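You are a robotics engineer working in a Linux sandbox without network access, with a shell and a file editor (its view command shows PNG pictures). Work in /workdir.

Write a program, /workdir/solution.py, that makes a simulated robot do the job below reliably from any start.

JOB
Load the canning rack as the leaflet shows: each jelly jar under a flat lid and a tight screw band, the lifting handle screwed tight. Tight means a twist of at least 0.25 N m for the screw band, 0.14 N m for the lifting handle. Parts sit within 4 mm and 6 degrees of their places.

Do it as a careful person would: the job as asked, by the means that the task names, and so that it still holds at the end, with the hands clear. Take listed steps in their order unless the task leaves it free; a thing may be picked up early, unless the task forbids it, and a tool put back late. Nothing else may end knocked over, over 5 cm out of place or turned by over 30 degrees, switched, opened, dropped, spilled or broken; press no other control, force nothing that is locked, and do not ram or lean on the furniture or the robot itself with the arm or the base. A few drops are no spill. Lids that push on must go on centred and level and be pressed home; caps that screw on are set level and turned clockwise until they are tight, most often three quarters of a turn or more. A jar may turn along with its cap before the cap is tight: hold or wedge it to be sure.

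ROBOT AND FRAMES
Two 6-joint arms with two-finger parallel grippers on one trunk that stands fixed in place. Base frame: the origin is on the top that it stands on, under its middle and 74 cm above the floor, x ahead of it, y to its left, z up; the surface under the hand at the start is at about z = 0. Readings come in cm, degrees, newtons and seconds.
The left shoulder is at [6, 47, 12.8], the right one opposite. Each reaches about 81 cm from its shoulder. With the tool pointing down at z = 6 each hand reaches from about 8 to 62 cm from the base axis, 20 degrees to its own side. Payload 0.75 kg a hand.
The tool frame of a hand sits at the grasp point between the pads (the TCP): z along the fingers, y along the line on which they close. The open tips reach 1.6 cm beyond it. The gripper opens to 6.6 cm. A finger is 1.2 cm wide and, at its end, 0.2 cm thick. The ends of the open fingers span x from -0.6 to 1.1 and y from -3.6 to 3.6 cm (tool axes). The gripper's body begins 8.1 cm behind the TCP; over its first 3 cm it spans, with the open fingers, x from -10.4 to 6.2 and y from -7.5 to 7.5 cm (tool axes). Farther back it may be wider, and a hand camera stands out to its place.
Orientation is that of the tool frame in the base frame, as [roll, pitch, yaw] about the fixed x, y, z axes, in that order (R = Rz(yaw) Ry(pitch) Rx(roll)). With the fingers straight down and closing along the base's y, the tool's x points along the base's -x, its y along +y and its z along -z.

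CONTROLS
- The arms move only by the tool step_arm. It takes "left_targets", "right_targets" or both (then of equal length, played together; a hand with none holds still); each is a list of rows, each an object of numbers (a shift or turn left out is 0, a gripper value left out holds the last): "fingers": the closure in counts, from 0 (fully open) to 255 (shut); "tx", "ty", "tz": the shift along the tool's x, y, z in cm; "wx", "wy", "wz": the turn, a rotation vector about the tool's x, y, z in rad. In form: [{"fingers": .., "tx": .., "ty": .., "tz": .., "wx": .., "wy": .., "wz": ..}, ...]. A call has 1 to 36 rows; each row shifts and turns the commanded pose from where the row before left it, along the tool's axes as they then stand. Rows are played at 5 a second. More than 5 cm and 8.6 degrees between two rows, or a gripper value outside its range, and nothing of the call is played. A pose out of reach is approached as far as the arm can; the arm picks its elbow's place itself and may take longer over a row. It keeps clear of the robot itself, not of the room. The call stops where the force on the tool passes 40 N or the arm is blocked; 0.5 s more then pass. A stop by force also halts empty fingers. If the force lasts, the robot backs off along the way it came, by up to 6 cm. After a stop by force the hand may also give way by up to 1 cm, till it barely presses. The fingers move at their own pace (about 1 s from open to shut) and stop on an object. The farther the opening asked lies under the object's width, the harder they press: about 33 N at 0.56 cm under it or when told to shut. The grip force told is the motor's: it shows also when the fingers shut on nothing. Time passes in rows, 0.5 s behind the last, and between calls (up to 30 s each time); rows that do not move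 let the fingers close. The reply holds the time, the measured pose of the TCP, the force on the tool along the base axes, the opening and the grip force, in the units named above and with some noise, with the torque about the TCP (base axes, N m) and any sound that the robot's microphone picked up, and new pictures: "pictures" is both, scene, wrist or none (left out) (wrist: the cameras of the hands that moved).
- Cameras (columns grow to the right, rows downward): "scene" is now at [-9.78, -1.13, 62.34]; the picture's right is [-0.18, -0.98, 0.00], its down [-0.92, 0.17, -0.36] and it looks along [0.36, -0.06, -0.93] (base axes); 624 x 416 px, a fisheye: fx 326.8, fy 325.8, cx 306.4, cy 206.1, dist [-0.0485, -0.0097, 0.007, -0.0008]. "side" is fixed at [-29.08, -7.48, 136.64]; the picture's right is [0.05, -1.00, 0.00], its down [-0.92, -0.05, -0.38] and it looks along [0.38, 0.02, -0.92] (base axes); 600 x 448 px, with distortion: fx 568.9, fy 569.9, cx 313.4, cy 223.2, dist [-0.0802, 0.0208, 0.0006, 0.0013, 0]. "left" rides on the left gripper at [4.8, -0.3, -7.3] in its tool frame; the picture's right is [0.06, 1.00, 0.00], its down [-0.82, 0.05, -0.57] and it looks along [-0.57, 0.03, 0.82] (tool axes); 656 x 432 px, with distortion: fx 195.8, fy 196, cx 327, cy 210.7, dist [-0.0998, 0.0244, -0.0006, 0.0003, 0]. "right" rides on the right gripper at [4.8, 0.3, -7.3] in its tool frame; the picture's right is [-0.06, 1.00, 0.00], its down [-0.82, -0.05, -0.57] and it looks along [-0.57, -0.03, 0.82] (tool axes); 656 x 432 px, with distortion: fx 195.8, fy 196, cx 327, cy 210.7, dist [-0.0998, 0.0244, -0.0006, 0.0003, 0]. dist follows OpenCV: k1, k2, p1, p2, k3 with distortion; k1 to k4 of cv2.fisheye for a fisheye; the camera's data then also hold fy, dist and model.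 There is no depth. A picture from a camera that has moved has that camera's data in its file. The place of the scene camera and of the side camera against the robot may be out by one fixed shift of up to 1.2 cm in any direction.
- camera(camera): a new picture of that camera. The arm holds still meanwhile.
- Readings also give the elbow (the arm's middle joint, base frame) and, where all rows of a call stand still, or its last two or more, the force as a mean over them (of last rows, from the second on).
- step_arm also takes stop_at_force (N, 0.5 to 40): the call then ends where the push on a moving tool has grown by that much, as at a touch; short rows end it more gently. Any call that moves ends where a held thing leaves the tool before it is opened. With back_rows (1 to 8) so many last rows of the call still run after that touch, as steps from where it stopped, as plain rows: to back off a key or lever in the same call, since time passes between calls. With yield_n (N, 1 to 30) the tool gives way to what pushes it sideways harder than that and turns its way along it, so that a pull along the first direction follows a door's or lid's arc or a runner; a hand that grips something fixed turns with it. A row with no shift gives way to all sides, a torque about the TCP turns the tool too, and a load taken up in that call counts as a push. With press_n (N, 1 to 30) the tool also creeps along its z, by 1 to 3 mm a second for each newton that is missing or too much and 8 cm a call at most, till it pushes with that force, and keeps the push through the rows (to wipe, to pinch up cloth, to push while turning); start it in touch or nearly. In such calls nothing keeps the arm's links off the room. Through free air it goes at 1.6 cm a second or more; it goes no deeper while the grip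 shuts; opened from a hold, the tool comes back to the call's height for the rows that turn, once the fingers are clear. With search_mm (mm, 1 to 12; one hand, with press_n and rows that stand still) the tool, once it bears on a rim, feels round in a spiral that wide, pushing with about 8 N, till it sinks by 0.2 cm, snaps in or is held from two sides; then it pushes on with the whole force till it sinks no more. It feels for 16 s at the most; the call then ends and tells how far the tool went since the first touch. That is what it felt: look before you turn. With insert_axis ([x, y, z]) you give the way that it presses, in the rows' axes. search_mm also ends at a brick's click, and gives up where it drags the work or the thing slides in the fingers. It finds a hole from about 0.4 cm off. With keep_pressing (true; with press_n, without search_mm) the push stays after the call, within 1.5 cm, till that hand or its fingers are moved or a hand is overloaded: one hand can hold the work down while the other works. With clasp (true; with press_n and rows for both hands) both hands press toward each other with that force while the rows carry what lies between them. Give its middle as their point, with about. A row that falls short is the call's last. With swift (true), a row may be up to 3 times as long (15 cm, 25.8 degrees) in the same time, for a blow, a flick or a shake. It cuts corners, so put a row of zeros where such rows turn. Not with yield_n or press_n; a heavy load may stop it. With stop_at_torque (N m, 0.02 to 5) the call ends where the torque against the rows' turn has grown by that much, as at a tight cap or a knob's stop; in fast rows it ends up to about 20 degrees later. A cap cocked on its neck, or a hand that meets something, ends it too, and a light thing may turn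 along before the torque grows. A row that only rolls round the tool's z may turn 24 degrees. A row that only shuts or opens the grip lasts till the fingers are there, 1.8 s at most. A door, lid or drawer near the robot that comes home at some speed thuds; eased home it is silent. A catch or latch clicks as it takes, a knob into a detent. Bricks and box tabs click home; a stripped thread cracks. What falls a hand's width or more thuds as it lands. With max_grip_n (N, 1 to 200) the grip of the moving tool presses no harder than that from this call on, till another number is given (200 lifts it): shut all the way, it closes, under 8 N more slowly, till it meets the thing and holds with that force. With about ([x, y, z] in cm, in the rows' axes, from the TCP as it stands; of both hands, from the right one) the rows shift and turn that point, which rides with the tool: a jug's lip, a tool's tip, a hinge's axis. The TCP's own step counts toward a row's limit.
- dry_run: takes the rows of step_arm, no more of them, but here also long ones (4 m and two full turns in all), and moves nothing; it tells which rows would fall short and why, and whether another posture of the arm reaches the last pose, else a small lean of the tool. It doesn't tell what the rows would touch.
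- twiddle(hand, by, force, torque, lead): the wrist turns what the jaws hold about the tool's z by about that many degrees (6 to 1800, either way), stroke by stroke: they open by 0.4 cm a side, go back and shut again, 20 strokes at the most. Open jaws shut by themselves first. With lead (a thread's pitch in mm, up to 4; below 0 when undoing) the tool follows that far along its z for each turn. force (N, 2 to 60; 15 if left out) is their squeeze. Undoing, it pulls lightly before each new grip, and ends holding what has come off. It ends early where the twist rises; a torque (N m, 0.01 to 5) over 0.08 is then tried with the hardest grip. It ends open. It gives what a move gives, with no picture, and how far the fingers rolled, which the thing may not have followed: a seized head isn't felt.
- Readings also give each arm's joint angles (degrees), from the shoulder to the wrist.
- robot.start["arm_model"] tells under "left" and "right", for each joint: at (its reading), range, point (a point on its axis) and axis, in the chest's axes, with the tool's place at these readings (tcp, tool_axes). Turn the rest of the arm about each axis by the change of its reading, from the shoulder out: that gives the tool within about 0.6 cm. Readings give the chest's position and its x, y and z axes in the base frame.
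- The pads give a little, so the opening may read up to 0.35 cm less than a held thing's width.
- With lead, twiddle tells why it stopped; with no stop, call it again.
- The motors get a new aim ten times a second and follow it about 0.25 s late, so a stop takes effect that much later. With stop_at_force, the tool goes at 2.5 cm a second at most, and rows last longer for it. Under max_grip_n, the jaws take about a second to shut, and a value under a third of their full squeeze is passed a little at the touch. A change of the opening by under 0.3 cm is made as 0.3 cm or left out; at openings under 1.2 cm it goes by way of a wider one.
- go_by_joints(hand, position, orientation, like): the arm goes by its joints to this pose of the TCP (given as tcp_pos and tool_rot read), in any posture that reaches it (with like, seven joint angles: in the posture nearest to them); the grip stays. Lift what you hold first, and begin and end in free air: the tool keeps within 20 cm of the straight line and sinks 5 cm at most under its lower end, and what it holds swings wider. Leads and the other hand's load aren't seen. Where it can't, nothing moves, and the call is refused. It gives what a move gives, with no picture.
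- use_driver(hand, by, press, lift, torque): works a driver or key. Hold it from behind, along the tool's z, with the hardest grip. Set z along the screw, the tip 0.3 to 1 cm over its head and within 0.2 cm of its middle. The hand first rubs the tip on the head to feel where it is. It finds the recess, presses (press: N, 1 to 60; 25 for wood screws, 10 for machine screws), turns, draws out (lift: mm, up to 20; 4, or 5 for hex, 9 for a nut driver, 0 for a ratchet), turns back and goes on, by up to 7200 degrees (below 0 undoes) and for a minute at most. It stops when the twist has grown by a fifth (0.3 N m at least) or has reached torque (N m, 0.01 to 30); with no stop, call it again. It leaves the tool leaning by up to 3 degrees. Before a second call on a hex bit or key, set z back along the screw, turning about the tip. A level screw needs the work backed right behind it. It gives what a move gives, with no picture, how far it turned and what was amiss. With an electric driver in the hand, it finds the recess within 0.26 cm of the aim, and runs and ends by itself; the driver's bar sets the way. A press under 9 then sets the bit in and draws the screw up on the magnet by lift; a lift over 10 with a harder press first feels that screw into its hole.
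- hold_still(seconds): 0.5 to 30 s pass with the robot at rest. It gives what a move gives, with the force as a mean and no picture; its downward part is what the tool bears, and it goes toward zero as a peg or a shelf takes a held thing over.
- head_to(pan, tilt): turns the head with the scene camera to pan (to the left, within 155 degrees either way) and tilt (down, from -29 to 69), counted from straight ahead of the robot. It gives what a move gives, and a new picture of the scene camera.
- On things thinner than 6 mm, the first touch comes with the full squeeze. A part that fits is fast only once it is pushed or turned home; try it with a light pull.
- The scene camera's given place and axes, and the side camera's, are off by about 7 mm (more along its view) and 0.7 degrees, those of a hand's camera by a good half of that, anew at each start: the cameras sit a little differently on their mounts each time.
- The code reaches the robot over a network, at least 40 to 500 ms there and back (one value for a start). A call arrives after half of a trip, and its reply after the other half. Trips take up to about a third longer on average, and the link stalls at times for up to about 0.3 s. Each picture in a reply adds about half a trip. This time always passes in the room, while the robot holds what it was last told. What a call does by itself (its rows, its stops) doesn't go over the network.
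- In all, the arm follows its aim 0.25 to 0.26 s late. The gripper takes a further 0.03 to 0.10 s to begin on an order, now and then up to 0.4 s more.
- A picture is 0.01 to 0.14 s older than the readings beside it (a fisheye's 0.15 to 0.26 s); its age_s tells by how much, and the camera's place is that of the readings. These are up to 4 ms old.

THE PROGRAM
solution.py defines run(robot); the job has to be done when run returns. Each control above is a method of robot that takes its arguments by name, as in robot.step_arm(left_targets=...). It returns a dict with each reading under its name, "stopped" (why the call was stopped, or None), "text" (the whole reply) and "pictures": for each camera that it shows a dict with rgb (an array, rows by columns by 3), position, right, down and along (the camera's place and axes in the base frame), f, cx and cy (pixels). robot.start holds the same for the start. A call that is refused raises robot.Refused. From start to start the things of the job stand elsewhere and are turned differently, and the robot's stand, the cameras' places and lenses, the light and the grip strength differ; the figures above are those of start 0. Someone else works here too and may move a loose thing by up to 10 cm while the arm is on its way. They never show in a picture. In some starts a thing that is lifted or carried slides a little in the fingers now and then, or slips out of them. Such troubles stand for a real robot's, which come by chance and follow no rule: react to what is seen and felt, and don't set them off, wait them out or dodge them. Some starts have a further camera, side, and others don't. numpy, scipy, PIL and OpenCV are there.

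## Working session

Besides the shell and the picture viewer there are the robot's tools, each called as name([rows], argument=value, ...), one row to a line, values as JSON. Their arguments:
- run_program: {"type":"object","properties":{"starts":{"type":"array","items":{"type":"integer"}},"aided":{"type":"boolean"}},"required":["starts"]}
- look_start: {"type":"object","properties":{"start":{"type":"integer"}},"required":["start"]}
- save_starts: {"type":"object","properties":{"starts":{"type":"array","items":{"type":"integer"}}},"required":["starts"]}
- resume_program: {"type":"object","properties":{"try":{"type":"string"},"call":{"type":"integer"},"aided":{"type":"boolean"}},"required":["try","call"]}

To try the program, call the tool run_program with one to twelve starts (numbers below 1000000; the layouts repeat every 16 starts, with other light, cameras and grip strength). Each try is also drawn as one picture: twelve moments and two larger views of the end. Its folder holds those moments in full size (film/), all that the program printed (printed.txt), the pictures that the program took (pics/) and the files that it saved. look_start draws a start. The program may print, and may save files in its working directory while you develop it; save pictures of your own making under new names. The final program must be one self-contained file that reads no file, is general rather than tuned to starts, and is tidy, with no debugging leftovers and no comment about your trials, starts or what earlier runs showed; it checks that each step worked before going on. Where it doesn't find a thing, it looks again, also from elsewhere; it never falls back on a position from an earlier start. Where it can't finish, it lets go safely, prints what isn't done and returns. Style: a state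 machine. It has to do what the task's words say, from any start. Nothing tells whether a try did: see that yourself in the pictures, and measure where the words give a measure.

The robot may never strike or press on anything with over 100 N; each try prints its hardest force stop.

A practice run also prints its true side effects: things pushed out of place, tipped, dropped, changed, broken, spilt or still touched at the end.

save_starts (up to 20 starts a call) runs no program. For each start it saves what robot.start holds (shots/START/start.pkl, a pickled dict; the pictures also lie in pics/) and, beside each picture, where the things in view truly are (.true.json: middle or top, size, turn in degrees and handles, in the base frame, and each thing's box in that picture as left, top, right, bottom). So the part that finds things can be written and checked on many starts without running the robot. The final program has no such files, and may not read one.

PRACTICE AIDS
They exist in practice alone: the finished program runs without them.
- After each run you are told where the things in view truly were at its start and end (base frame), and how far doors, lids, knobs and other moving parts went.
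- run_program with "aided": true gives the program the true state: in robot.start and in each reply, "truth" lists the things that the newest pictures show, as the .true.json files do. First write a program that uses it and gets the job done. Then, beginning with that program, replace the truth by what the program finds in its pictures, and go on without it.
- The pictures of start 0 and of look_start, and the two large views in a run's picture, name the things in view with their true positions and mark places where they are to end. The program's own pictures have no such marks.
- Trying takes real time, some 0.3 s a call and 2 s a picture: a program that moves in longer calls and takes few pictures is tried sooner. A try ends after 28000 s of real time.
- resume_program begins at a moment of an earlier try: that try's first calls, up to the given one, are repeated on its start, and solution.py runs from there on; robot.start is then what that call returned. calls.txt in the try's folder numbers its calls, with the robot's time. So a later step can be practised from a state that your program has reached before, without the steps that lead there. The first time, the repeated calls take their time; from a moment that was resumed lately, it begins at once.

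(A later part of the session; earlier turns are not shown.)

```bash
cd /workdir; cat src/a_geometry.py src/b_calib.py
```

```text
"""Loads a canning rack: four jars, four flat lids, four screw bands, then the lifting handle.

Lengths are in cm, angles in radians unless marked with DEG. The holes of the rack serve as a
calibration target, so that each arm learns where its hand truly is; every grasp and every
placement is then aimed with the hand camera.
"""
from collections import namedtuple
from itertools import islice

import cv2
import numpy as np
from scipy import ndimage
from scipy.optimize import least_squares, linear_sum_assignment
from scipy.spatial import cKDTree
from scipy.spatial.transform import Rotation

DEG = np.pi / 180
UP = np.array([0.0, 0.0, 1.0])

# The arms
UPPER_ARM, UPPER_BEND, FOREARM, HAND = np.hypot(30, 6), np.arctan2(6, 30), 30.0, 19.98
JOINT_LOW = np.array([-165, -95, 41, -160, 15, -170]) * DEG
JOINT_HIGH = np.array([165, 66, 172, 160, 121, 170]) * DEG
JOINT_PLAY = np.array([0.14, 0.90, 0.50, 0.18, 0.32, 0.10]) * DEG
FULL_OPENING, TIP, PAD_X = 6.6, 1.6, 0.27

# The rack
HOLE_PITCH, PLATE_R, PLATE_Z = 1.2, 10.1, 0.7
CUP_OFFSET, CUP_R, CUP_Z = 4.6, 3.24, 2.85
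STUD_Z = 3.4

# The parts: their size, where the TCP stands over their underside and off their axis, and the grip
Kind = namedtuple("Kind", "name radius height grip offset width squeeze")
JAR = Kind("jar", 2.8, 6.6, 5.3, PAD_X, 5.5, 200)
LID = Kind("lid", 2.5, 0.45, 1.65, PAD_X, 4.85, 12)
BAND = Kind("band", 2.85, 1.5, 2.0, 0.1, 5.55, 200)
HANDLE = Kind("handle", 1.5, 11.3, 10.6, 0.1, 2.85, 200)
ROD_GRIP, ROD_WIDTH = 6.8, 0.9

# Heights of the parts' undersides in the rack: where they first touch, and where they end
TOUCH_Z = {JAR: PLATE_Z, LID: 7.1, BAND: 6.85, HANDLE: 2.45}
SEAT_Z = {JAR: PLATE_Z, LID: 7.1, BAND: 6.25, HANDLE: 1.8}

# Tightening a band: heights of the two grips, half the turning hand's sweep, and the twists to reach (N m)
HOLD_Z, TURN_Z, SWEEP = 4.2, 7.3, 8 * DEG
BAND_TWIST, HANDLE_TWIST = 0.5, 0.32
MAX_STROKES, MAX_TROUBLES = 25, 6

# Looks at the rack for calibration: how far short of it and aside, how high, turn and pitch in degrees
CALIBRATION_POSES = ((5, 0, 16, 0, 15), (2, -3, 13, 50, 15), (2, 3, 13, -50, 15), (12, 0, 12, 0, -15),
                     (0, 0, 17, 150, 0), (0, 0, 17, -150, 0), (8, 0, 20, 0, 20))


def rot_y(a):
    c, s = np.cos(a), np.sin(a)
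    return np.array([[c, 0, s], [0, 1, 0], [-s, 0, c]])


def rot_z(a):
    c, s = np.cos(a), np.sin(a)
    return np.array([[c, -s, 0], [s, c, 0], [0, 0, 1]])


def from_vector(v):
    return cv2.Rodrigues(np.asarray(v, float))[0]


def to_vector(R):
    return Rotation.from_matrix(R).as_rotvec()


def unit(v):
    return v / np.linalg.norm(v, axis=-1, keepdims=True)


def wrap(a, period=2 * np.pi):
    return (a + period / 2) % period - period / 2


def at_height(p, z):
    return np.array([p[0], p[1], z], float)


def towards(heading):
    return np.array([np.cos(heading), np.sin(heading), 0.0])


def heading_of(direction):
    return float(np.arctan2(direction[1], direction[0]))


def gap(a, b):
    """Distance between two points as seen from above."""
    return float(np.hypot(a[0] - b[0], a[1] - b[1]))


def lean(axis):
    """Angle between a direction and the vertical."""
    return float(np.arccos(np.clip(axis[2], -1, 1)))


def angle_between(R0, R1):
    return float(np.linalg.norm(to_vector(R0.T @ R1)))


def turn_onto(a, b):
    """The smallest rotation that takes direction a to direction b."""
    normal = np.cross(a, b)
    return from_vector(normal / (np.linalg.norm(normal) + 1e-12) * np.arctan2(np.linalg.norm(normal), a @ b))


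def facing(heading, pitch=0.0):
    """Fingers down, the hand camera looking towards heading; a pitch below 0 points them ahead."""
    return rot_z(heading) @ rot_y(pitch) @ np.diag([-1.0, 1.0, -1.0])


def forward(q, longer=(0.0, 0.0)):
    """Tool pose for joint angles q, measured from the shoulder."""
    waist = rot_z(q[0])
    forearm = waist @ rot_y(q[1] + q[2])
    R = forearm @ rot_z(q[3]) @ rot_y(q[4]) @ rot_z(q[5])
    elbow = (waist @ rot_y(q[1] + UPPER_BEND))[:, 2] * (UPPER_ARM + longer[0])
    return elbow + forearm[:, 2] * (FOREARM + longer[1]) + R[:, 2] * HAND, R


def inverse(p, R, longer=(0.0, 0.0)):
    """Joint angles for a tool pose measured from the shoulder; beyond reach the arm is stretched."""
    upper, fore = UPPER_ARM + longer[0], FOREARM + longer[1]
    wrist = p - R[:, 2] * HAND
    bend = np.arccos(np.clip((wrist @ wrist - upper ** 2 - fore ** 2) / (2 * upper * fore), -1, 1))
    rise = np.arctan2(np.hypot(*wrist[:2]), wrist[2]) - np.arctan2(fore * np.sin(bend), upper + fore * np.cos(bend))
    waist = np.arctan2(wrist[1], wrist[0])
    M = (rot_z(waist) @ rot_y(rise + bend)).T @ R
    return np.array([waist, rise - UPPER_BEND, bend + UPPER_BEND, np.arctan2(M[1, 2], M[0, 2]),
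                     np.arccos(np.clip(M[2, 2], -1, 1)), np.arctan2(M[2, 1], -M[2, 0])])


class Thing:
    """A part: the middle of its underside, and its axis."""

    def __init__(self, kind, p, axis=UP):
        self.kind, self.p, self.axis = kind, np.array(p, float), np.array(axis, float)

    @property
    def middle(self):
        return self.p + self.axis * self.kind.height / 2

    @property
    def upright(self):
        return lean(self.axis) < 25 * DEG

    def carried(self, p, R):
        """A thing given in the frame (p, R), as seen from outside."""
        return Thing(self.kind, p + R @ self.p, R @ self.axis)

    def relative(self, p, R):
        return Thing(self.kind, R.T @ (self.p - p), R.T @ self.axis)


class View:
    """A picture with its lens and the pose of its camera."""

    def __init__(self, picture):
        self.rgb = picture["rgb"].astype(np.float32)
        self.K = np.array([[picture["f"], 0, picture["cx"]],
                           [0, picture.get("fy", picture["f"]), picture["cy"]], [0, 0, 1.0]])
        self.fisheye = picture.get("model") == "fisheye"
        self.dist = np.array(picture.get("dist", np.zeros(5)), float)
        self.p = np.array(picture["position"], float)
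        u, _, vt = np.linalg.svd(np.array([picture["right"], picture["down"], picture["along"]], float).T)
        self.R = u @ vt
        self.blind = np.zeros(self.rgb.shape[:2], np.float32)

    def pixels(self, local):
        z = np.maximum(local[..., 2], 1e-2)
        x, y, k = local[..., 0] / z, local[..., 1] / z, self.dist
        r2 = x * x + y * y
        if self.fisheye:
            r = np.sqrt(r2) + 1e-12
            t = np.arctan(r)
            scale = t * (1 + t ** 2 * (k[0] + t ** 2 * (k[1] + t ** 2 * (k[2] + t ** 2 * k[3])))) / r
            u, v = x * scale, y * scale
        else:
            r2 = np.minimum(r2, 9.0)
            scale = 1 + r2 * (k[0] + r2 * (k[1] + r2 * k[4]))
            u = x * scale + 2 * k[2] * x * y + k[3] * (r2 + 2 * x * x)
            v = y * scale + k[2] * (r2 + 2 * y * y) + 2 * k[3] * x * y
        return np.stack([self.K[0, 0] * u + self.K[0, 2], self.K[1, 1] * v + self.K[1, 2]], -1)

    def project(self, points):
        return self.pixels((np.asarray(points, float) - self.p) @ self.R)

    @staticmethod
    def sample(image, uv, outside=0):
        uv = np.clip(uv, -1e4, 1e4).astype(np.float32)
        grid = uv if uv.ndim == 3 else uv[None]
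        values = cv2.remap(image, grid[..., 0], grid[..., 1], cv2.INTER_LINEAR,
                           borderMode=cv2.BORDER_CONSTANT, borderValue=outside)
        return values if uv.ndim == 3 else values[0]

    def sees(self, uv):
        return self.sample(self.blind, uv, outside=1) < 0.05

    def shows(self, thing):
        around = thing.middle + thing.kind.radius * np.array([[1, 0, 0], [-1, 0, 0], [0, 1, 0], [0, -1, 0]])
        return bool(np.all(self.sees(self.project(around))))


class Plan:
    """A view redrawn from above on the level plane through centre."""

    def __init__(self, view, centre, half, step):
        half = np.broadcast_to(half, 2)
        self.view, self.step, self.z = view, step, centre[2]
        self.origin = np.array(centre[:2]) - half
        x, y = np.meshgrid(*(self.origin[k] + np.arange(0, 2 * half[k], step) for k in (0, 1)), indexing="ij")
        self.xy = np.stack([x, y], -1)
        self.uv = view.project(np.dstack([x, y, np.full_like(x, self.z)]))
        self.seen = view.sees(self.uv)

    def draw(self, image):
        return self.view.sample(image, self.uv)

    def point(self, index):
        return at_height(self.origin + np.asarray(index) * self.step, self.z)


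# ---------------------------------------------------------------- calibration

def strongest_edges(view, image, uv, normals, reach, signed=True):
    """Offsets along the normals, and strengths, of the steepest rise of image near each pixel."""
    steps = np.arange(-reach - 1, reach + 1.01, 0.5)
    lines = uv[:, None] + normals[:, None] * steps[:, None]
    profile = view.sample(image, lines)
    slope = ndimage.gaussian_filter1d(profile, 1.4, axis=1, order=1, mode="nearest") * 2
    if not signed:
        slope = np.linalg.norm(slope.reshape(len(uv), len(steps), -1), axis=2)
    rows = np.arange(len(uv))
    k = np.argmax(slope[:, 2:-2], axis=1) + 2
    before, peak, after = slope[rows, k - 1], slope[rows, k], slope[rows, k + 1]
    offset = steps[k] + 0.25 * (before - after) / np.minimum(before - 2 * peak + after, -1e-6)
    clear = view.sees(lines)
    valid = (peak >= before) & (peak >= after) & clear[rows, k - 2] & clear[rows, k + 2]
    return np.where(valid, offset, 0.0), np.where(valid, peak, 0.0)


def finger_edges(opening):
    """Points on the outline of the finger tips in the tool frame, and their directions."""
    points, directions = [], []
    for sign in (-1, 1):
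        y = sign * (opening / 2 + 0.09)
        near, far = np.array([0.8, y, TIP]), np.array([-0.27, y, TIP + 0.02])
        outer, inner = np.array([0.2, 0.43 * sign, -1]), np.array([-0.31, 0.075 * sign, -1])
        for start, way, span, order in ((near, outer, (0.5, 2.2), -1), (near, far - near, (0.25, 0.75), 1),
                                        (far, inner, (0.5, 2.4), 1)):
            for t in np.linspace(*span, 10):
                points.append(start + way * t)
                directions.append(way * order * sign)
    return np.array(points), np.array(directions)


def finger_solids(opening):
    """Corners of two convex pieces per finger that enclose it, in the tool frame."""
    pieces = (((-0.4, 0.95, 0.0, 0.3, 1.65), (-1.5, 1.7, 0.2, 2.2, -2.5), (-2.2, 1.0, 0.4, 2.5, -5.5)),
              ((-1.5, 1.8, 1.2, 4.5, -2.0), (-2.4, 1.9, 0.4, 5.5, -6.0)))
    return [np.array([[x, sign * (opening / 2 + y), z] for x0, x1, y0, y1, z in piece
                      for x in (x0, x1) for y in (y0, y1)]) for sign in (-1, 1) for piece in pieces]


def dark_spots(view, centre):
    """Places of the small dark spots on the plane of the rack's plate."""
    step = 0.06
    plan = Plan(view, at_height(centre, PLATE_Z), PLATE_R + 3, step)
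    grey = plan.draw(view.rgb.mean(axis=2))
    core = cv2.GaussianBlur(grey, (0, 0), 0.1 / step)
    around = np.array([np.roll(core, np.round(0.45 / step * np.array([np.cos(a), np.sin(a)])).astype(int), (0, 1))
                       for a in np.arange(12) * np.pi / 6])
    depth = around.mean(axis=0) - core
    response = cv2.GaussianBlur(grey, (0, 0), 0.3 / step) - cv2.GaussianBlur(grey, (0, 0), 0.13 / step)
    peaks = ((response == ndimage.maximum_filter(response, 9)) & (around.min(axis=0) - core > 0.55 * depth)
             & (depth > np.maximum(0.14 * core, 5)) & ndimage.binary_erosion(plan.seen, iterations=4))
    i, j = np.nonzero(peaks)
    shift = [0.5 * (a - b) / np.minimum(a - 2 * response[i, j] + b, -1e-6)
             for a, b in ((response[i - 1, j], response[i + 1, j]), (response[i, j - 1], response[i, j + 1]))]
    return plan.origin + np.c_[i + shift[0], j + shift[1]] * step


def grow_lattice(spots):
    """The spots that form a square lattice, their lattice indices and its turn."""
    tree = cKDTree(spots)
    pairs = tree.query_pairs(HOLE_PITCH * 1.2, output_type="ndarray")
    links = spots[pairs[:, 1]] - spots[pairs[:, 0]]
    links = links[np.linalg.norm(links, axis=1) > HOLE_PITCH * 0.8]
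    turn = np.angle(np.exp(4j * np.arctan2(links[:, 1], links[:, 0])).sum()) / 4
    crowd = np.array([len(near) for near in tree.query_ball_point(spots, HOLE_PITCH * 1.7)])
    affine = np.c_[spots, np.ones(len(spots))]
    best, best_index = np.zeros(len(spots), bool), spots
    for seed in np.argsort(-crowd)[:6]:
        grid = (spots - spots[seed]) @ rot_z(turn)[:2, :2] / HOLE_PITCH
        distance = np.linalg.norm(grid, axis=1)
        for radius in (1.7, 2.5, 3.5, 5, 7, 10, 14, 25, 25):
            index = np.round(grid)
            fits = (distance < radius) & (np.linalg.norm(grid - index, axis=1) < 0.25)
            if fits.sum() < 4:
                break
            H = cv2.findHomography(spots[fits], index[fits])[0] if fits.sum() >= 14 and radius > 3 else None
            if H is not None:
                grid = cv2.perspectiveTransform(spots[None], H)[0]
            else:
                grid = affine @ np.linalg.lstsq(affine[fits], index[fits], rcond=None)[0]
        fits = np.linalg.norm(grid - np.round(grid), axis=1) < 0.12
        if fits.sum() > best.sum():
            best, best_index = fits, np.round(grid)
    return spots[best], best_index[best], turn


def sight_rack(view, centre, turn):
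    """Pose of the camera in the rack's frame with its covariance, from the holes; None if unsure."""
    spots = dark_spots(view, centre)
    if len(spots) < 18:
        return None
    spots, index, found = grow_lattice(spots)
    if len(spots) < 18:
        return None
    quarters = np.round((turn - found) / (np.pi / 2))
    found += quarters * np.pi / 2
    index = np.round(index @ rot_z(quarters * np.pi / 2)[:2, :2])
    expected = np.median(index - (spots - centre[:2]) @ rot_z(found)[:2, :2] / HOLE_PITCH, axis=0)
    choices = []
    for shift in np.ndindex(9, 9):
        middle = np.floor(expected) + np.array(shift) - 3.5
        radius = np.linalg.norm(index - middle, axis=1)
        in_cup_wall = np.abs(np.linalg.norm(np.abs(index - middle) * HOLE_PITCH - CUP_OFFSET, axis=1) - CUP_R) < 0.2
        misfits = np.sum((radius > 7.9) | (radius < 1) | in_cup_wall)
        choices.append((misfits + 0.8 * np.linalg.norm(middle - expected), misfits, tuple(middle)))
    choices.sort()
    if choices[0][1] > 2 or choices[1][0] - choices[0][0] < 0.6:
        return None
    holes = np.c_[(index - choices[0][2]) * HOLE_PITCH, np.full(len(index), PLATE_Z)]
    uv = view.project(np.c_[spots, holes[:, 2]])
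    p, R = rot_z(-found) @ (view.p - at_height(centre, 0)), rot_z(-found) @ view.R

    def misses(x):
        return (view.pixels((holes - p - x[:3]) @ from_vector(x[3:]) @ R) - uv).ravel()

    fit = least_squares(misses, np.zeros(6), loss="soft_l1", f_scale=0.3)
    fit = least_squares(misses, fit.x, loss="cauchy", f_scale=0.15)
    if np.median(np.abs(fit.fun)) > 0.3:
        return None
    return p + fit.x[:3], from_vector(fit.x[3:]) @ R, 0.15 ** 2 * np.linalg.inv(fit.jac.T @ fit.jac + 1e-6 * np.eye(6))


class Calibration:
    """How the two arms, their cameras and the rack truly stand, kept up by one Kalman filter."""

    RACK = np.arange(38, 41)

    def __init__(self):
        self.x = np.zeros(41)
        self.P = np.diag(np.r_[ArmModel.SPREAD, ArmModel.SPREAD, 1.0, 1.0, 1.0] ** 2)

    @property
    def rack(self):
        return at_height(self.x[self.RACK], 0)

    @property
    def rack_turn(self):
        return self.x[self.RACK][2]

    def cup(self, number):
        return self.rack + rot_z(self.rack_turn + number * np.pi / 2) @ [CUP_OFFSET, CUP_OFFSET, PLATE_Z]

    def put_rack(self, centre):
        self.x[self.RACK[:2]] = centre[:2]
        self.P[self.RACK, :] = self.P[:, self.RACK] = 0
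        self.loosen_rack(1.5, 30 * DEG)

    def loosen_rack(self, distance, angle):
        self.P[self.RACK, self.RACK] += np.array([distance, distance, angle]) ** 2

    def estimate(self, misses, noise, involved):
        """The state and covariance that explain a measurement, and how surprising it was."""
        x = self.x
        for _ in range(3):
            r = misses(x)
            H = np.zeros((len(r), len(x)))
            H[:, involved] = np.array([misses(x + step) - r for step in np.eye(len(x))[involved] * 1e-5]).T / 1e-5
            innovation, S = H @ (x - self.x) - r, H @ self.P @ H.T + noise
            gain = np.linalg.solve(S, H @ self.P).T
            x = self.x + gain @ innovation
        P = self.P - gain @ S @ gain.T
        return x, (P + P.T) / 2, innovation @ np.linalg.solve(S, innovation)


class ArmModel:
    """One arm's part of the calibration: from joint readings to the true poses of tool and camera."""

    JOINTS, LONGER, BASE, BASE_TILT = slice(0, 6), slice(6, 8), slice(8, 11), slice(11, 13)
    MOUNT, MOUNT_TURN = slice(13, 16), slice(16, 19)
    SPREAD = np.r_[np.array([1.2, 0.6, 0.6, 2.5, 2.5, 3.5]) * DEG, 0.1, 0.1, 0.4, 0.2, 0.15, 0.2 * DEG, 0.2 * DEG,
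                   0.4, 0.4, 0.4, np.full(3, 0.3 * DEG)]

    def __init__(self, calibration, number, shoulder, mount_p, mount_R):
        self.calibration, self.own = calibration, np.arange(19) + 19 * number
        self.shoulder, self.mount_p, self.mount_R = shoulder, mount_p, mount_R

    def state(self, x=None):
        return (self.calibration.x if x is None else x)[self.own]

    def tool(self, q, x=None):
        own = self.state(x)
        p, R = forward(q + own[self.JOINTS], own[self.LONGER])
        tilt = from_vector(np.r_[own[self.BASE_TILT], 0])
        return self.shoulder + own[self.BASE] + tilt @ p, tilt @ R

    def joints(self, p, R):
        own = self.state()
        tilt = from_vector(np.r_[own[self.BASE_TILT], 0])
        return inverse(tilt.T @ (p - self.shoulder - own[self.BASE]), tilt.T @ R, own[self.LONGER]) - own[self.JOINTS]

    def mount(self, x=None):
        own = self.state(x)
        return self.mount_p + own[self.MOUNT], from_vector(own[self.MOUNT_TURN]) @ self.mount_R

    def camera(self, q, x=None):
        (p, R), (mount_p, mount_R) = self.tool(q, x), self.mount(x)
        return p + R @ mount_p, R @ mount_R

    def add_rack(self, q, sighting):
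        """Learns from the camera's pose as seen against the rack; tells whether that made sense."""
        calibration = self.calibration
        seen_p, seen_R, noise = sighting

        def misses(x):
            (p, R), rack = self.camera(q, x), x[calibration.RACK]
            back = rot_z(-rack[2])
            return np.r_[back @ (p - at_height(rack, 0)) - seen_p, to_vector(back @ R @ seen_R.T)]

        noise = noise + np.diag(np.r_[np.full(3, 0.04), np.full(3, 0.08 * DEG)] ** 2)
        involved = np.r_[self.own, calibration.RACK]
        x, P, surprise = calibration.estimate(misses, noise, involved)
        if surprise > 25:
            calibration.loosen_rack(2.0, 10 * DEG)
            x, P, surprise = calibration.estimate(misses, noise, involved)
        if surprise < 60:
            calibration.x, calibration.P = x, P
        return surprise < 60

    def add_fingers(self, views, opening):
        """Finds the camera's mount from the outline of the open fingers; tells whether it was clear."""
        calibration, view = self.calibration, views[0]
        view.blind[:] = 0
        bright = np.max([v.rgb[..., 1] for v in views], axis=0)
        image = np.minimum(bright, np.percentile(bright, 60))
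        points, directions = finger_edges(opening)

        def outline(x, along=0.0):
            p, R = self.mount(x)
            return view.pixels((points + along * directions - p) @ R)

        x = calibration.x.copy()
        normals = unit(outline(x, 0.01) - outline(x)) @ np.array([[0, 1], [-1, 0]])
        smooth = cv2.GaussianBlur(image, (0, 0), 1.5)
        trials = np.stack(np.meshgrid(*[np.arange(-1.2, 1.21, 0.1)] * 3), -1).reshape(-1, 1, 3)
        p, R = self.mount()
        moved = view.pixels((points - p - trials) @ R)
        contrast = view.sample(smooth, moved + 2 * normals) - view.sample(smooth, moved - 2 * normals)
        x[self.own[self.MOUNT]] += trials[np.argmax(contrast.sum(axis=1)), 0]
        for reach in (3, 2):
            uv = outline(x)
            offset, strength = strongest_edges(view, image, uv, normals, reach)
            good, target = strength > 0.3 * np.median(strength), uv + normals * offset[:, None]
            if good.sum() < 40:
                return False
            x, P, _ = calibration.estimate(lambda x: ((outline(x) - target) * normals).sum(axis=1)[good],
                                           0.4 ** 2 * np.eye(good.sum()), self.own[self.MOUNT.start:])
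        if np.median(np.abs(offset[good])) > 0.5:
            return False
        calibration.x, calibration.P = x, P
        return True
```

```bash
cd /workdir; cat src/d_arm.py src/e_room.py
```

```text
# ---------------------------------------------------------------- one arm

class Trouble(Exception):
    """A step did not work out; it may be tried again."""


class Arm:
    """Moves one hand to true poses, making up for the play of its joints."""

    def __init__(self, robot, side, calibration):
        start = robot.start
        self.robot, self.side = robot, side
        self.sign = 1 if side == "left" else -1
        self.shoulder = np.array(start["chest position"]) + start["arm_model"][side]["point"][1]
        self.read(start)
        self.aim = self.q.copy()
        self.play, self.bias = JOINT_PLAY.copy(), np.zeros(6)
        self.load = None
        view = View(start["pictures"][side])
        p, R = forward(self.q)
        self.model = ArmModel(calibration, int(side == "right"), self.shoulder,
                              R.T @ (view.p - self.shoulder - p), R.T @ view.R)

    def read(self, reply):
        R = Rotation.from_euler("xyz", reply[self.side + "_tool_rot"], degrees=True).as_matrix()
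        self.q = inverse(reply[self.side + "_tcp_pos"] - self.shoulder, R)
        self.opening = reply[self.side + "_opening"]
        self.force = np.array(reply.get(self.side + "_mean force", reply[self.side + "_force"]))
        self.moment = np.array(reply[self.side + "_moment"])

    @property
    def p(self):
        return self.model.tool(self.q)[0]

    @property
    def R(self):
        return self.model.tool(self.q)[1]

    def bearing(self, p):
        return heading_of(p - self.shoulder)

    def polar(self, bearing, radius, z):
        return at_height(self.shoulder + radius * towards(bearing), z)

    def reaches(self, p, R):
        q = self.model.joints(p, R)
        return bool(np.all(q > JOINT_LOW) and np.all(q < JOINT_HIGH))

    def eased(self, p, R):
        """The orientation R, leant outwards as far as it takes to reach p."""
        across = towards(self.bearing(p) - np.pi / 2)
        for angle in np.arange(0, 30) * DEG:
            leant = from_vector(across * angle) @ R
            if self.model.joints(p, leant)[2] > JOINT_LOW[2]:
                return leant
        return R

    def send(self, rows, **options):
        try:
            reply = self.robot.step_arm(**{self.side + "_targets": rows}, **options)
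        except self.robot.Refused as refusal:
            raise Trouble(f"the {self.side} arm refused a move: {refusal}")
        self.read(reply)
        if reply["stopped"] or any("out of reach" in key for key in reply):
            self.aim = self.q.copy()
            raise Trouble(f"the {self.side} hand was stopped: {reply['stopped'] or 'out of reach'}")
        return reply

    def command(self, aims, rest=0):
        """Plays joint aims, in as many rows as the limits ask for."""
        steps = [self.aim]
        for aim in aims:
            (p0, R0), (p1, R1) = forward(steps[-1]), forward(aim)
            turn = to_vector(R0.T @ R1) / (23 * DEG if np.allclose(aim[:5], steps[-1][:5]) else 8.2 * DEG)
            parts = np.ceil(max(np.linalg.norm(p1 - p0) / 4.5, np.linalg.norm(turn), 1))
            steps.extend(np.linspace(steps[-1], aim, int(parts) + 1)[1:])
        steps += steps[-1:] * rest
        for first in range(0, len(steps) - 1, 36):
            poses = [forward(step) for step in steps[first:first + 37]]
            rows = [np.r_[R0.T @ (p1 - p0), to_vector(R0.T @ R1)] for (p0, R0), (p1, R1) in zip(poses, poses[1:])]
            reply = self.send([dict(zip(("tx", "ty", "tz", "wx", "wy", "wz"), row.round(6).tolist())) for row in rows])
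            self.aim = steps[first + len(rows)]
        return reply

    def follow(self, path, rest=0, free=True):
        """Follows joint angles, each aim leading its joint by the play; in free air it learns that play."""
        before, q, aim, way, aims = self.q, self.q, self.aim, np.zeros(6), []
        for target in path:
            moves = np.abs(target - q) > 0.05 * DEG
            way = np.where(moves, np.sign(target - q), way)
            q = np.where(moves, target, q)
            aim = np.where(moves, q + self.bias + way * self.play, aim)
            aims.append(aim)
        reply = self.command(aims, rest)
        if free:
            stuck = (self.q - before) / (q - before + 1e-9) < 0.3
            short = 0.7 * (q - self.q) * np.abs(way) + 0.15 * JOINT_PLAY * way * stuck
            play = np.clip(self.play + short * way / 2, 0.6 * JOINT_PLAY, 2 * JOINT_PLAY)
            self.bias, self.play = self.bias + short - way * (play - self.play), play
        return reply

    def line(self, p, R, step, start=None):
        """Joint angles along a straight line of the tool."""
        p0, R0 = self.model.tool(self.q if start is None else start)
        turn = to_vector(R @ R0.T)
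        count = int(np.ceil(max(np.linalg.norm(p - p0) / step, np.linalg.norm(turn) / (5 * DEG), 1)))
        return [self.model.joints(p0 + t * (p - p0), from_vector(t * turn) @ R0)
                for t in np.arange(1, count + 1) / count]

    def arc(self, p, R, start=None):
        """Joint angles along a curve round the shoulder, the wrist turning evenly."""
        q0, q1 = self.q if start is None else start, self.model.joints(p, R)
        p0, R0 = self.model.tool(q0)
        ends = np.array([[self.bearing(end), gap(end, self.shoulder), end[2]] for end in (p0, p)])
        swing, roll = ends[1, 0] - ends[0, 0], q1[5] - q0[5]
        rest = to_vector((rot_z(swing) @ R0 @ rot_z(roll)).T @ R)
        turn = max(abs(swing - roll), abs(roll) / 1.5) + np.linalg.norm(rest)
        count = int(np.ceil(max(np.linalg.norm(p - p0) / 3.0, turn / (7.5 * DEG), 1)))
        path = []
        for t in np.arange(1, count + 1) / count:
            on_way = self.polar(*(ends[0] + t * (ends[1] - ends[0])))
            turned = rot_z(t * swing) @ R0 @ rot_z(t * roll) @ from_vector(t * rest)
            path.append(self.model.joints(on_way, self.eased(on_way, turned)))
        return path

    def swing(self, p, R, start=None):
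        """Joint angles of a way on which all joints turn evenly."""
        q0, q1 = self.q if start is None else start, self.model.joints(p, R)
        return list(np.linspace(q0, q1, int(np.max(np.abs(q1 - q0)) / (4 * DEG)) + 2)[1:])

    def move(self, p, R, step=1.5):
        self.follow(self.line(p, R, step))

    def trimmed(self, p, R, slack):
        """Joint angles for a pose; large joints within slack stay, and the wrist makes up for them."""
        q = self.model.joints(p, R)
        q[:3] = np.where(np.abs(q - self.q)[:3] < np.array(slack) * DEG, self.q[:3], q[:3])
        tcp, axes = self.model.tool(q)
        wrist = tcp - HAND * axes[:, 2]
        along = unit(p - wrist)
        return self.model.joints(wrist + HAND * along, turn_onto(R[:, 2], along) @ R)

    def settle(self, p, R, across=0.07, along=0.25):
        """Corrects the pose till the tool is within these distances of it, across and along the fingers."""
        for _ in range(8):
            miss = R.T @ (p - self.p)
            if np.hypot(*miss[:2]) < across and abs(miss[2]) < along and angle_between(R, self.R) < 1.2 * DEG:
                return
            self.follow([self.trimmed(p, R, (0.25, along, 0.25))], rest=1)
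        if np.linalg.norm(p - self.p) > 0.8:
            raise Trouble(f"the {self.side} hand does not get to {np.round(p, 1)}")

    def creep(self, p, R, step=0.6):
        """Goes straight to p a short step at a time; tells whether it got there or met something."""
        start = self.p
        way = unit(p - start)
        length = np.linalg.norm(p - start)
        start = p - R[:, 2] * length if way @ R[:, 2] > 0.9 else start
        for point in np.linspace(start, p, int(length / step) + 2)[1:]:
            self.follow([self.trimmed(point, R, (0.2, 0, 0.12))], rest=1, free=False)
            if (point - self.p) @ way > 0.6:
                return False
        return True

    def relax(self):
        """Stops pushing on whatever the hand touches."""
        self.command([self.q + self.bias])

    def set_fingers(self, opening, **options):
        counts = float(np.clip(255 * (1 - opening / FULL_OPENING), 0, 255))
        self.send([{"fingers": counts}, {"fingers": counts}], **options)

    def release(self):
        self.load = None
        self.set_fingers(FULL_OPENING, max_grip_n=200)

    def look(self):
        """A picture of the hand camera in its true pose, the fingers marked as blind."""
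        reply = self.send([{"tz": 0.0}], pictures="wrist")
        view = View(reply["pictures"].get(self.side) or self.robot.camera(camera=self.side)["pictures"][self.side])
        view.p, view.R = self.model.camera(self.q)
        p, R = self.model.mount()
        for solid in finger_solids(self.opening):
            corners = np.clip(view.pixels((solid - p) @ R), -3000, 3000).astype(np.int32)
            cv2.fillConvexPoly(view.blind, cv2.convexHull(corners), 1.0)
        return view

    def check_rack(self, view):
        """Learns from the holes of the rack in a fresh view; tells whether they were seen."""
        calibration = self.model.calibration
        sighting = sight_rack(view, calibration.rack, calibration.rack_turn)
        good = sighting is not None and self.model.add_rack(self.q, sighting)
        view.p, view.R = self.model.camera(self.q)
        return good


# ---------------------------------------------------------------- room to move

def block(front, rear, step=0.9):
    """Points on the skin of a block between two rectangles, each given as z, x0, x1, y0, y1."""
    points = []
    for t in np.linspace(0, 1, int(abs(front[0] - rear[0]) / step) + 2):
        z, x0, x1, y0, y1 = np.array(front) * (1 - t) + np.array(rear) * t
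        xs, ys = (np.linspace(low, high, int((high - low) / step) + 2) for low, high in ((x0, x1), (y0, y1)))
        points += [(x, y, z) for x in xs for y in ys if t in (0, 1) or x in xs[[0, -1]] or y in ys[[0, -1]]]
    return np.array(points)


FINGER = np.r_[block((1.6, -0.28, 0.82, 0, 0.25), (-2.4, -1.6, 1.75, 0.3, 2.0), 0.6),
               block((-2.4, -1.6, 1.75, 0.3, 2.0), (-4.5, -2.5, 2.5, 0.4, 2.8), 1.1),
               block((-4.5, -2.5, 2.5, 0.4, 2.8), (-7.4, -2.2, 2.2, 0.4, 2.7), 1.5)]
BODY = np.r_[block((-7.4, -2.8, 2.8, -7.5, 7.5), (-10, -2.8, 2.8, -7.5, 7.5), 1.6),
             block((-7.1, 2.8, 6.2, -1.4, 1.4), (-9.4, 2.8, 6.2, -1.4, 1.4), 1.3),
             block((-8.6, -4.2, 1.5, -2.4, 2.4), (-13.5, -4.2, 1.5, -2.4, 2.4), 2.5),
             block((-9.8, -11.3, -9, -2.6, 2.6), (-13.5, -9, -4, -2.6, 2.6), 1.5),
             block((-13.5, -3, 3, -3, 3), (-23, -3, 3, -3, 3), 2.5)]


def hand_shape(opening=FULL_OPENING):
    finger = FINGER + [0, opening / 2, 0]
    return np.r_[finger, finger * [1, -1, 1], BODY]


def outline_of(thing):
    """Points round both ends and the middle of a part."""
    ring = np.array([towards(a) for a in np.arange(10) * np.pi / 5]) * thing.kind.radius @ turn_onto(UP, thing.axis).T
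    return np.concatenate([thing.p + thing.axis * thing.kind.height * t + ring for t in (0, 0.5, 1)])


def columns_of(thing):
    """Upright cylinders (x, y, radius, top) that enclose a part."""
    kind = thing.kind
    if thing.upright:
        return [(*thing.p[:2], kind.radius, thing.p[2] + kind.height)]
    along = np.linspace(0, kind.height, int(kind.height / 1.5) + 2)
    return [(*point[:2], kind.radius, point[2] + kind.radius) for point in thing.p + along[:, None] * thing.axis]


def distance_to(points, columns):
    """The least distance, up to 4, of some points from some upright cylinders."""
    low, high = points.min(axis=0) - 4, points.max(axis=0) + 4
    centres, radii = columns[:, :2], columns[:, 2:3]
    near = columns[np.all((centres + radii > low[:2]) & (centres - radii < high[:2]), axis=1) & (columns[:, 3] > low[2])]
    beside = np.hypot(points[:, None, 0] - near[:, 0], points[:, None, 1] - near[:, 1]) - near[:, 2]
    return float(np.maximum(beside, points[:, None, 2] - near[:, 3]).min(initial=4.0))


def top_pose(thing, heading):
    """The pose in which the hand holds an upright part from above."""
    R = facing(heading)
    return thing.p + UP * thing.kind.grip - R[:, 0] * thing.kind.offset, R


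def side_pose(point, heading, elevation):
    """The pose in which the pads pinch point, the fingers coming in along heading and sloping down."""
    R = facing(heading, elevation - np.pi / 2)
    return point - R @ [PAD_X, 0, 1.1], R


def way_in(p, R):
    """The poses by which a slanting hand comes to a grip: high behind it, behind it, at it."""
    return [(p - 6 * R[:, 2] + 8 * UP, R), (p - 6 * R[:, 2], R), (p - 3 * R[:, 2], R), (p, R)]


class Room:
    """What stands on the table and in the rack, and how the hands get at it."""

    MAST = [(0, 0, 5.6, 5.5), (0, 0, 4.3, 13), (-2, 0, 3.2, 35), (-6, 0, 4, 60)]

    def __init__(self, calibration, shoulders):
        self.calibration = calibration
        self.robot = self.MAST + [(*shoulder[:2], *size) for shoulder in shoulders for size in ((10.2, 2.5), (7, 17))]
        self.scenery, self.things = [], []
        self.racked = {}

    def place(self, number):
        """Places 0 to 3 of the rack are its cups, place 4 is its stud."""
        return self.calibration.cup(number) if number < 4 else self.calibration.rack

    def record(self, kind, number, thing):
        self.racked[kind, number] = thing.relative(self.calibration.rack, rot_z(self.calibration.rack_turn))

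    def part(self, kind, number):
        return self.racked[kind, number].carried(self.calibration.rack, rot_z(self.calibration.rack_turn))

    def parts(self):
        return self.things + [self.part(*key) for key in self.racked]

    def columns(self, ignore=None):
        """All that is in the way, but for the parts round the point ignore."""
        rack = self.calibration.rack
        columns = [(*rack[:2], PLATE_R, PLATE_Z), (*rack[:2], 0.9, STUD_Z)]
        columns += [(*self.place(number)[:2], CUP_R + 0.2, CUP_Z) for number in range(4)]
        for thing in self.parts():
            if ignore is None or gap(thing.middle, ignore) > 2:
                columns += columns_of(thing)
        return np.array(columns + self.robot + self.scenery)

    def ceiling(self):
        """The height above which a hand passes over all parts."""
        return max([JAR.height + PLATE_Z] + [column[3] for thing in self.parts() for column in columns_of(thing)])

    def clearance(self, poses, ignore=None, load=None):
        """How close the open hand, and a load given in its frame, come to anything in these poses."""
        columns = self.columns(ignore)
        shape = hand_shape() if load is None else np.r_[hand_shape(), outline_of(load)]
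        return min(min(distance_to(p + shape @ R.T, columns), p[2] + (BODY @ R[2]).min()) for p, R in poses)

    def plan_grip(self, arm, thing, liked=0.0, spare=0.0):
        """The best heading to hold an upright part from above, near liked as counted from the bearing."""
        best, bearing = None, arm.bearing(thing.p)
        for turn in np.arange(-165, 166, 15) * DEG:
            p, R = top_pose(thing, bearing + turn)
            entry = at_height(p, thing.p[2] + thing.kind.height + TIP + 0.5)
            if arm.reaches(p, R) and arm.reaches(entry + spare * towards(bearing), R):
                room = self.clearance([(p, R), (entry, R), (entry + 5 * UP, R)], thing.middle)
                score = min(room, 2.5) - 0.3 * abs(turn - liked)
                if room > 0.2 + spare / 2 and (best is None or score > best[0]):
                    best = score, bearing + turn

    def can_grip(self, arm, thing, spare=0.5):
        return self.plan_grip(arm, thing, spare=spare) is not None

    def free_spots(self, kind, arms):
        """Places on the table for a part within reach of these arms, the roomiest first."""
        columns = self.columns()
        spots = np.mgrid[4:42:1.0, -45:45:1.0].reshape(2, -1).T
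        radii = np.array([np.linalg.norm(spots - arm.shoulder[:2], axis=1) for arm in arms])
        room = (np.linalg.norm(spots[:, None] - columns[:, :2], axis=2) - columns[:, 2]
                - np.clip(columns[:, 3] - 3, 0, 6) * 0.3).min(axis=1) - kind.radius
        score = np.minimum(room, 9) - 0.3 * np.maximum(radii.max(axis=0) - 48, 0)
        usable = (room > 0.5) & (radii.min(axis=0) > 22) & (radii.max(axis=0) < 58)
        return [Thing(kind, at_height(spots[k], 0)) for k in np.argsort(-score) if usable[k]]

    def plan_spot(self, kind, arms):
        """A spot where any of these arms can set a part down and take it."""
        spots = self.free_spots(kind, arms)[:60]
        return next((spot for spot in spots if all(self.can_grip(arm, spot) for arm in arms)), None)

    def side_grips(self, arm, point, headings, elevations, sweep, ignore):
        """Slanting grips on point that stay clear while turned by sweep either way: room, heading, elevation."""
        grips = []
        for heading in headings:
            for elevation in elevations:
                poses = way_in(*side_pose(point, heading + sweep, elevation))
                poses.append(side_pose(point, heading - sweep, elevation))
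                if all(arm.reaches(*pose) for pose in poses):
                    grips.append((self.clearance(poses, ignore), heading, elevation))
        return sorted((grip for grip in grips if grip[0] > 0.3), reverse=True)

    def plan_two_hands(self, arms, axis):
        """Which arm holds the jar at axis and which turns its band, each with its heading and elevation."""
        low, high, shape, best = at_height(axis, HOLD_Z), at_height(axis, TURN_Z), hand_shape(5.8), (0.25, None)
        for holder, turner in (arms, arms[::-1]):
            holds = self.side_grips(holder, low, np.arange(0, 360, 10) * DEG, np.array([19, 23, 27, 32]) * DEG, 0, axis)
            if not holds:
                continue
            turns = self.side_grips(turner, high, turner.bearing(axis) + np.arange(-70, 71, 10) * DEG,
                                    np.array([45, 55, 65, 75]) * DEG, SWEEP, axis)
            for turn_room, turn_heading, turn_elevation in turns:
                poses = [side_pose(high, turn_heading + side, turn_elevation) for side in (-SWEEP, SWEEP)]
                tree = cKDTree(np.concatenate([p + shape @ R.T for p, R in poses]))
                for hold_room, *hold in holds:
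                    p, R = side_pose(low, *hold)
                    between = tree.query(p + shape @ R.T, distance_upper_bound=3)[0].min() - 0.1
                    rooms = np.minimum([hold_room, turn_room, between], 2)
                    score = rooms.min() + 0.2 * rooms.mean() - 0.2 * abs(turn_elevation - 58 * DEG)
                    if score > best[0]:
                        best = score, ((holder, *hold), (turner, turn_heading, turn_elevation))
        return best[1]

    def plan_rod_grip(self, arms, handle):
        """Which arm takes the lying handle by its rod, and the pose in which it does."""
        point, options = handle.p + handle.axis * ROD_GRIP, []
        for arm in arms:
            for slope in np.array([20, 27, 34]) * DEG:
                for skew in np.array([0, -7, 7, -14, 14]) * DEG:
                    p, R = side_pose(point, heading_of(handle.axis) + skew, np.pi / 2 + slope)
                    p = p + 0.3 * R[:, 2]
                    poses = [(p, R), (p + 3 * UP, R), (p + 8 * UP, R)]
                    if arm.reaches(*poses[0]) and arm.reaches(*poses[1]):
                        room = self.clearance(poses, handle.middle)
                        score = min(room, 2) - slope - 4 * abs(skew) - 0.01 * gap(point, arm.shoulder)
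                        options += [(score, arm, p, R)] if room > 0.2 else []
        return max(options, key=lambda option: option[0])[1:] if options else None

    def plan_standing(self, arm, load, taker):
        """Where and in which pose arm stands up the handle that it holds by the rod."""
        others = [taker] if taker is not arm else []
        level = turn_onto(load.axis, facing(0, -70 * DEG).T @ UP)
        for spot in self.free_spots(HANDLE, [arm] + others)[:80]:
            if not self.can_grip(taker, spot):
                continue
            options = []
            for turn in np.arange(-90, 91, 15) * DEG:
                R = facing(arm.bearing(spot.p) + turn, -70 * DEG) @ level
                p = spot.p - R @ load.p
                poses = way_in(p, R) + [(p + 9 * UP, R)]
                if all(arm.reaches(*pose) for pose in poses):
                    options.append((min(self.clearance(poses), 2) - 0.3 * abs(turn), p, R))
            if options and max(option[0] for option in options) > 0.6:
                return (spot, *max(options, key=lambda option: option[0])[1:])
        return None
```

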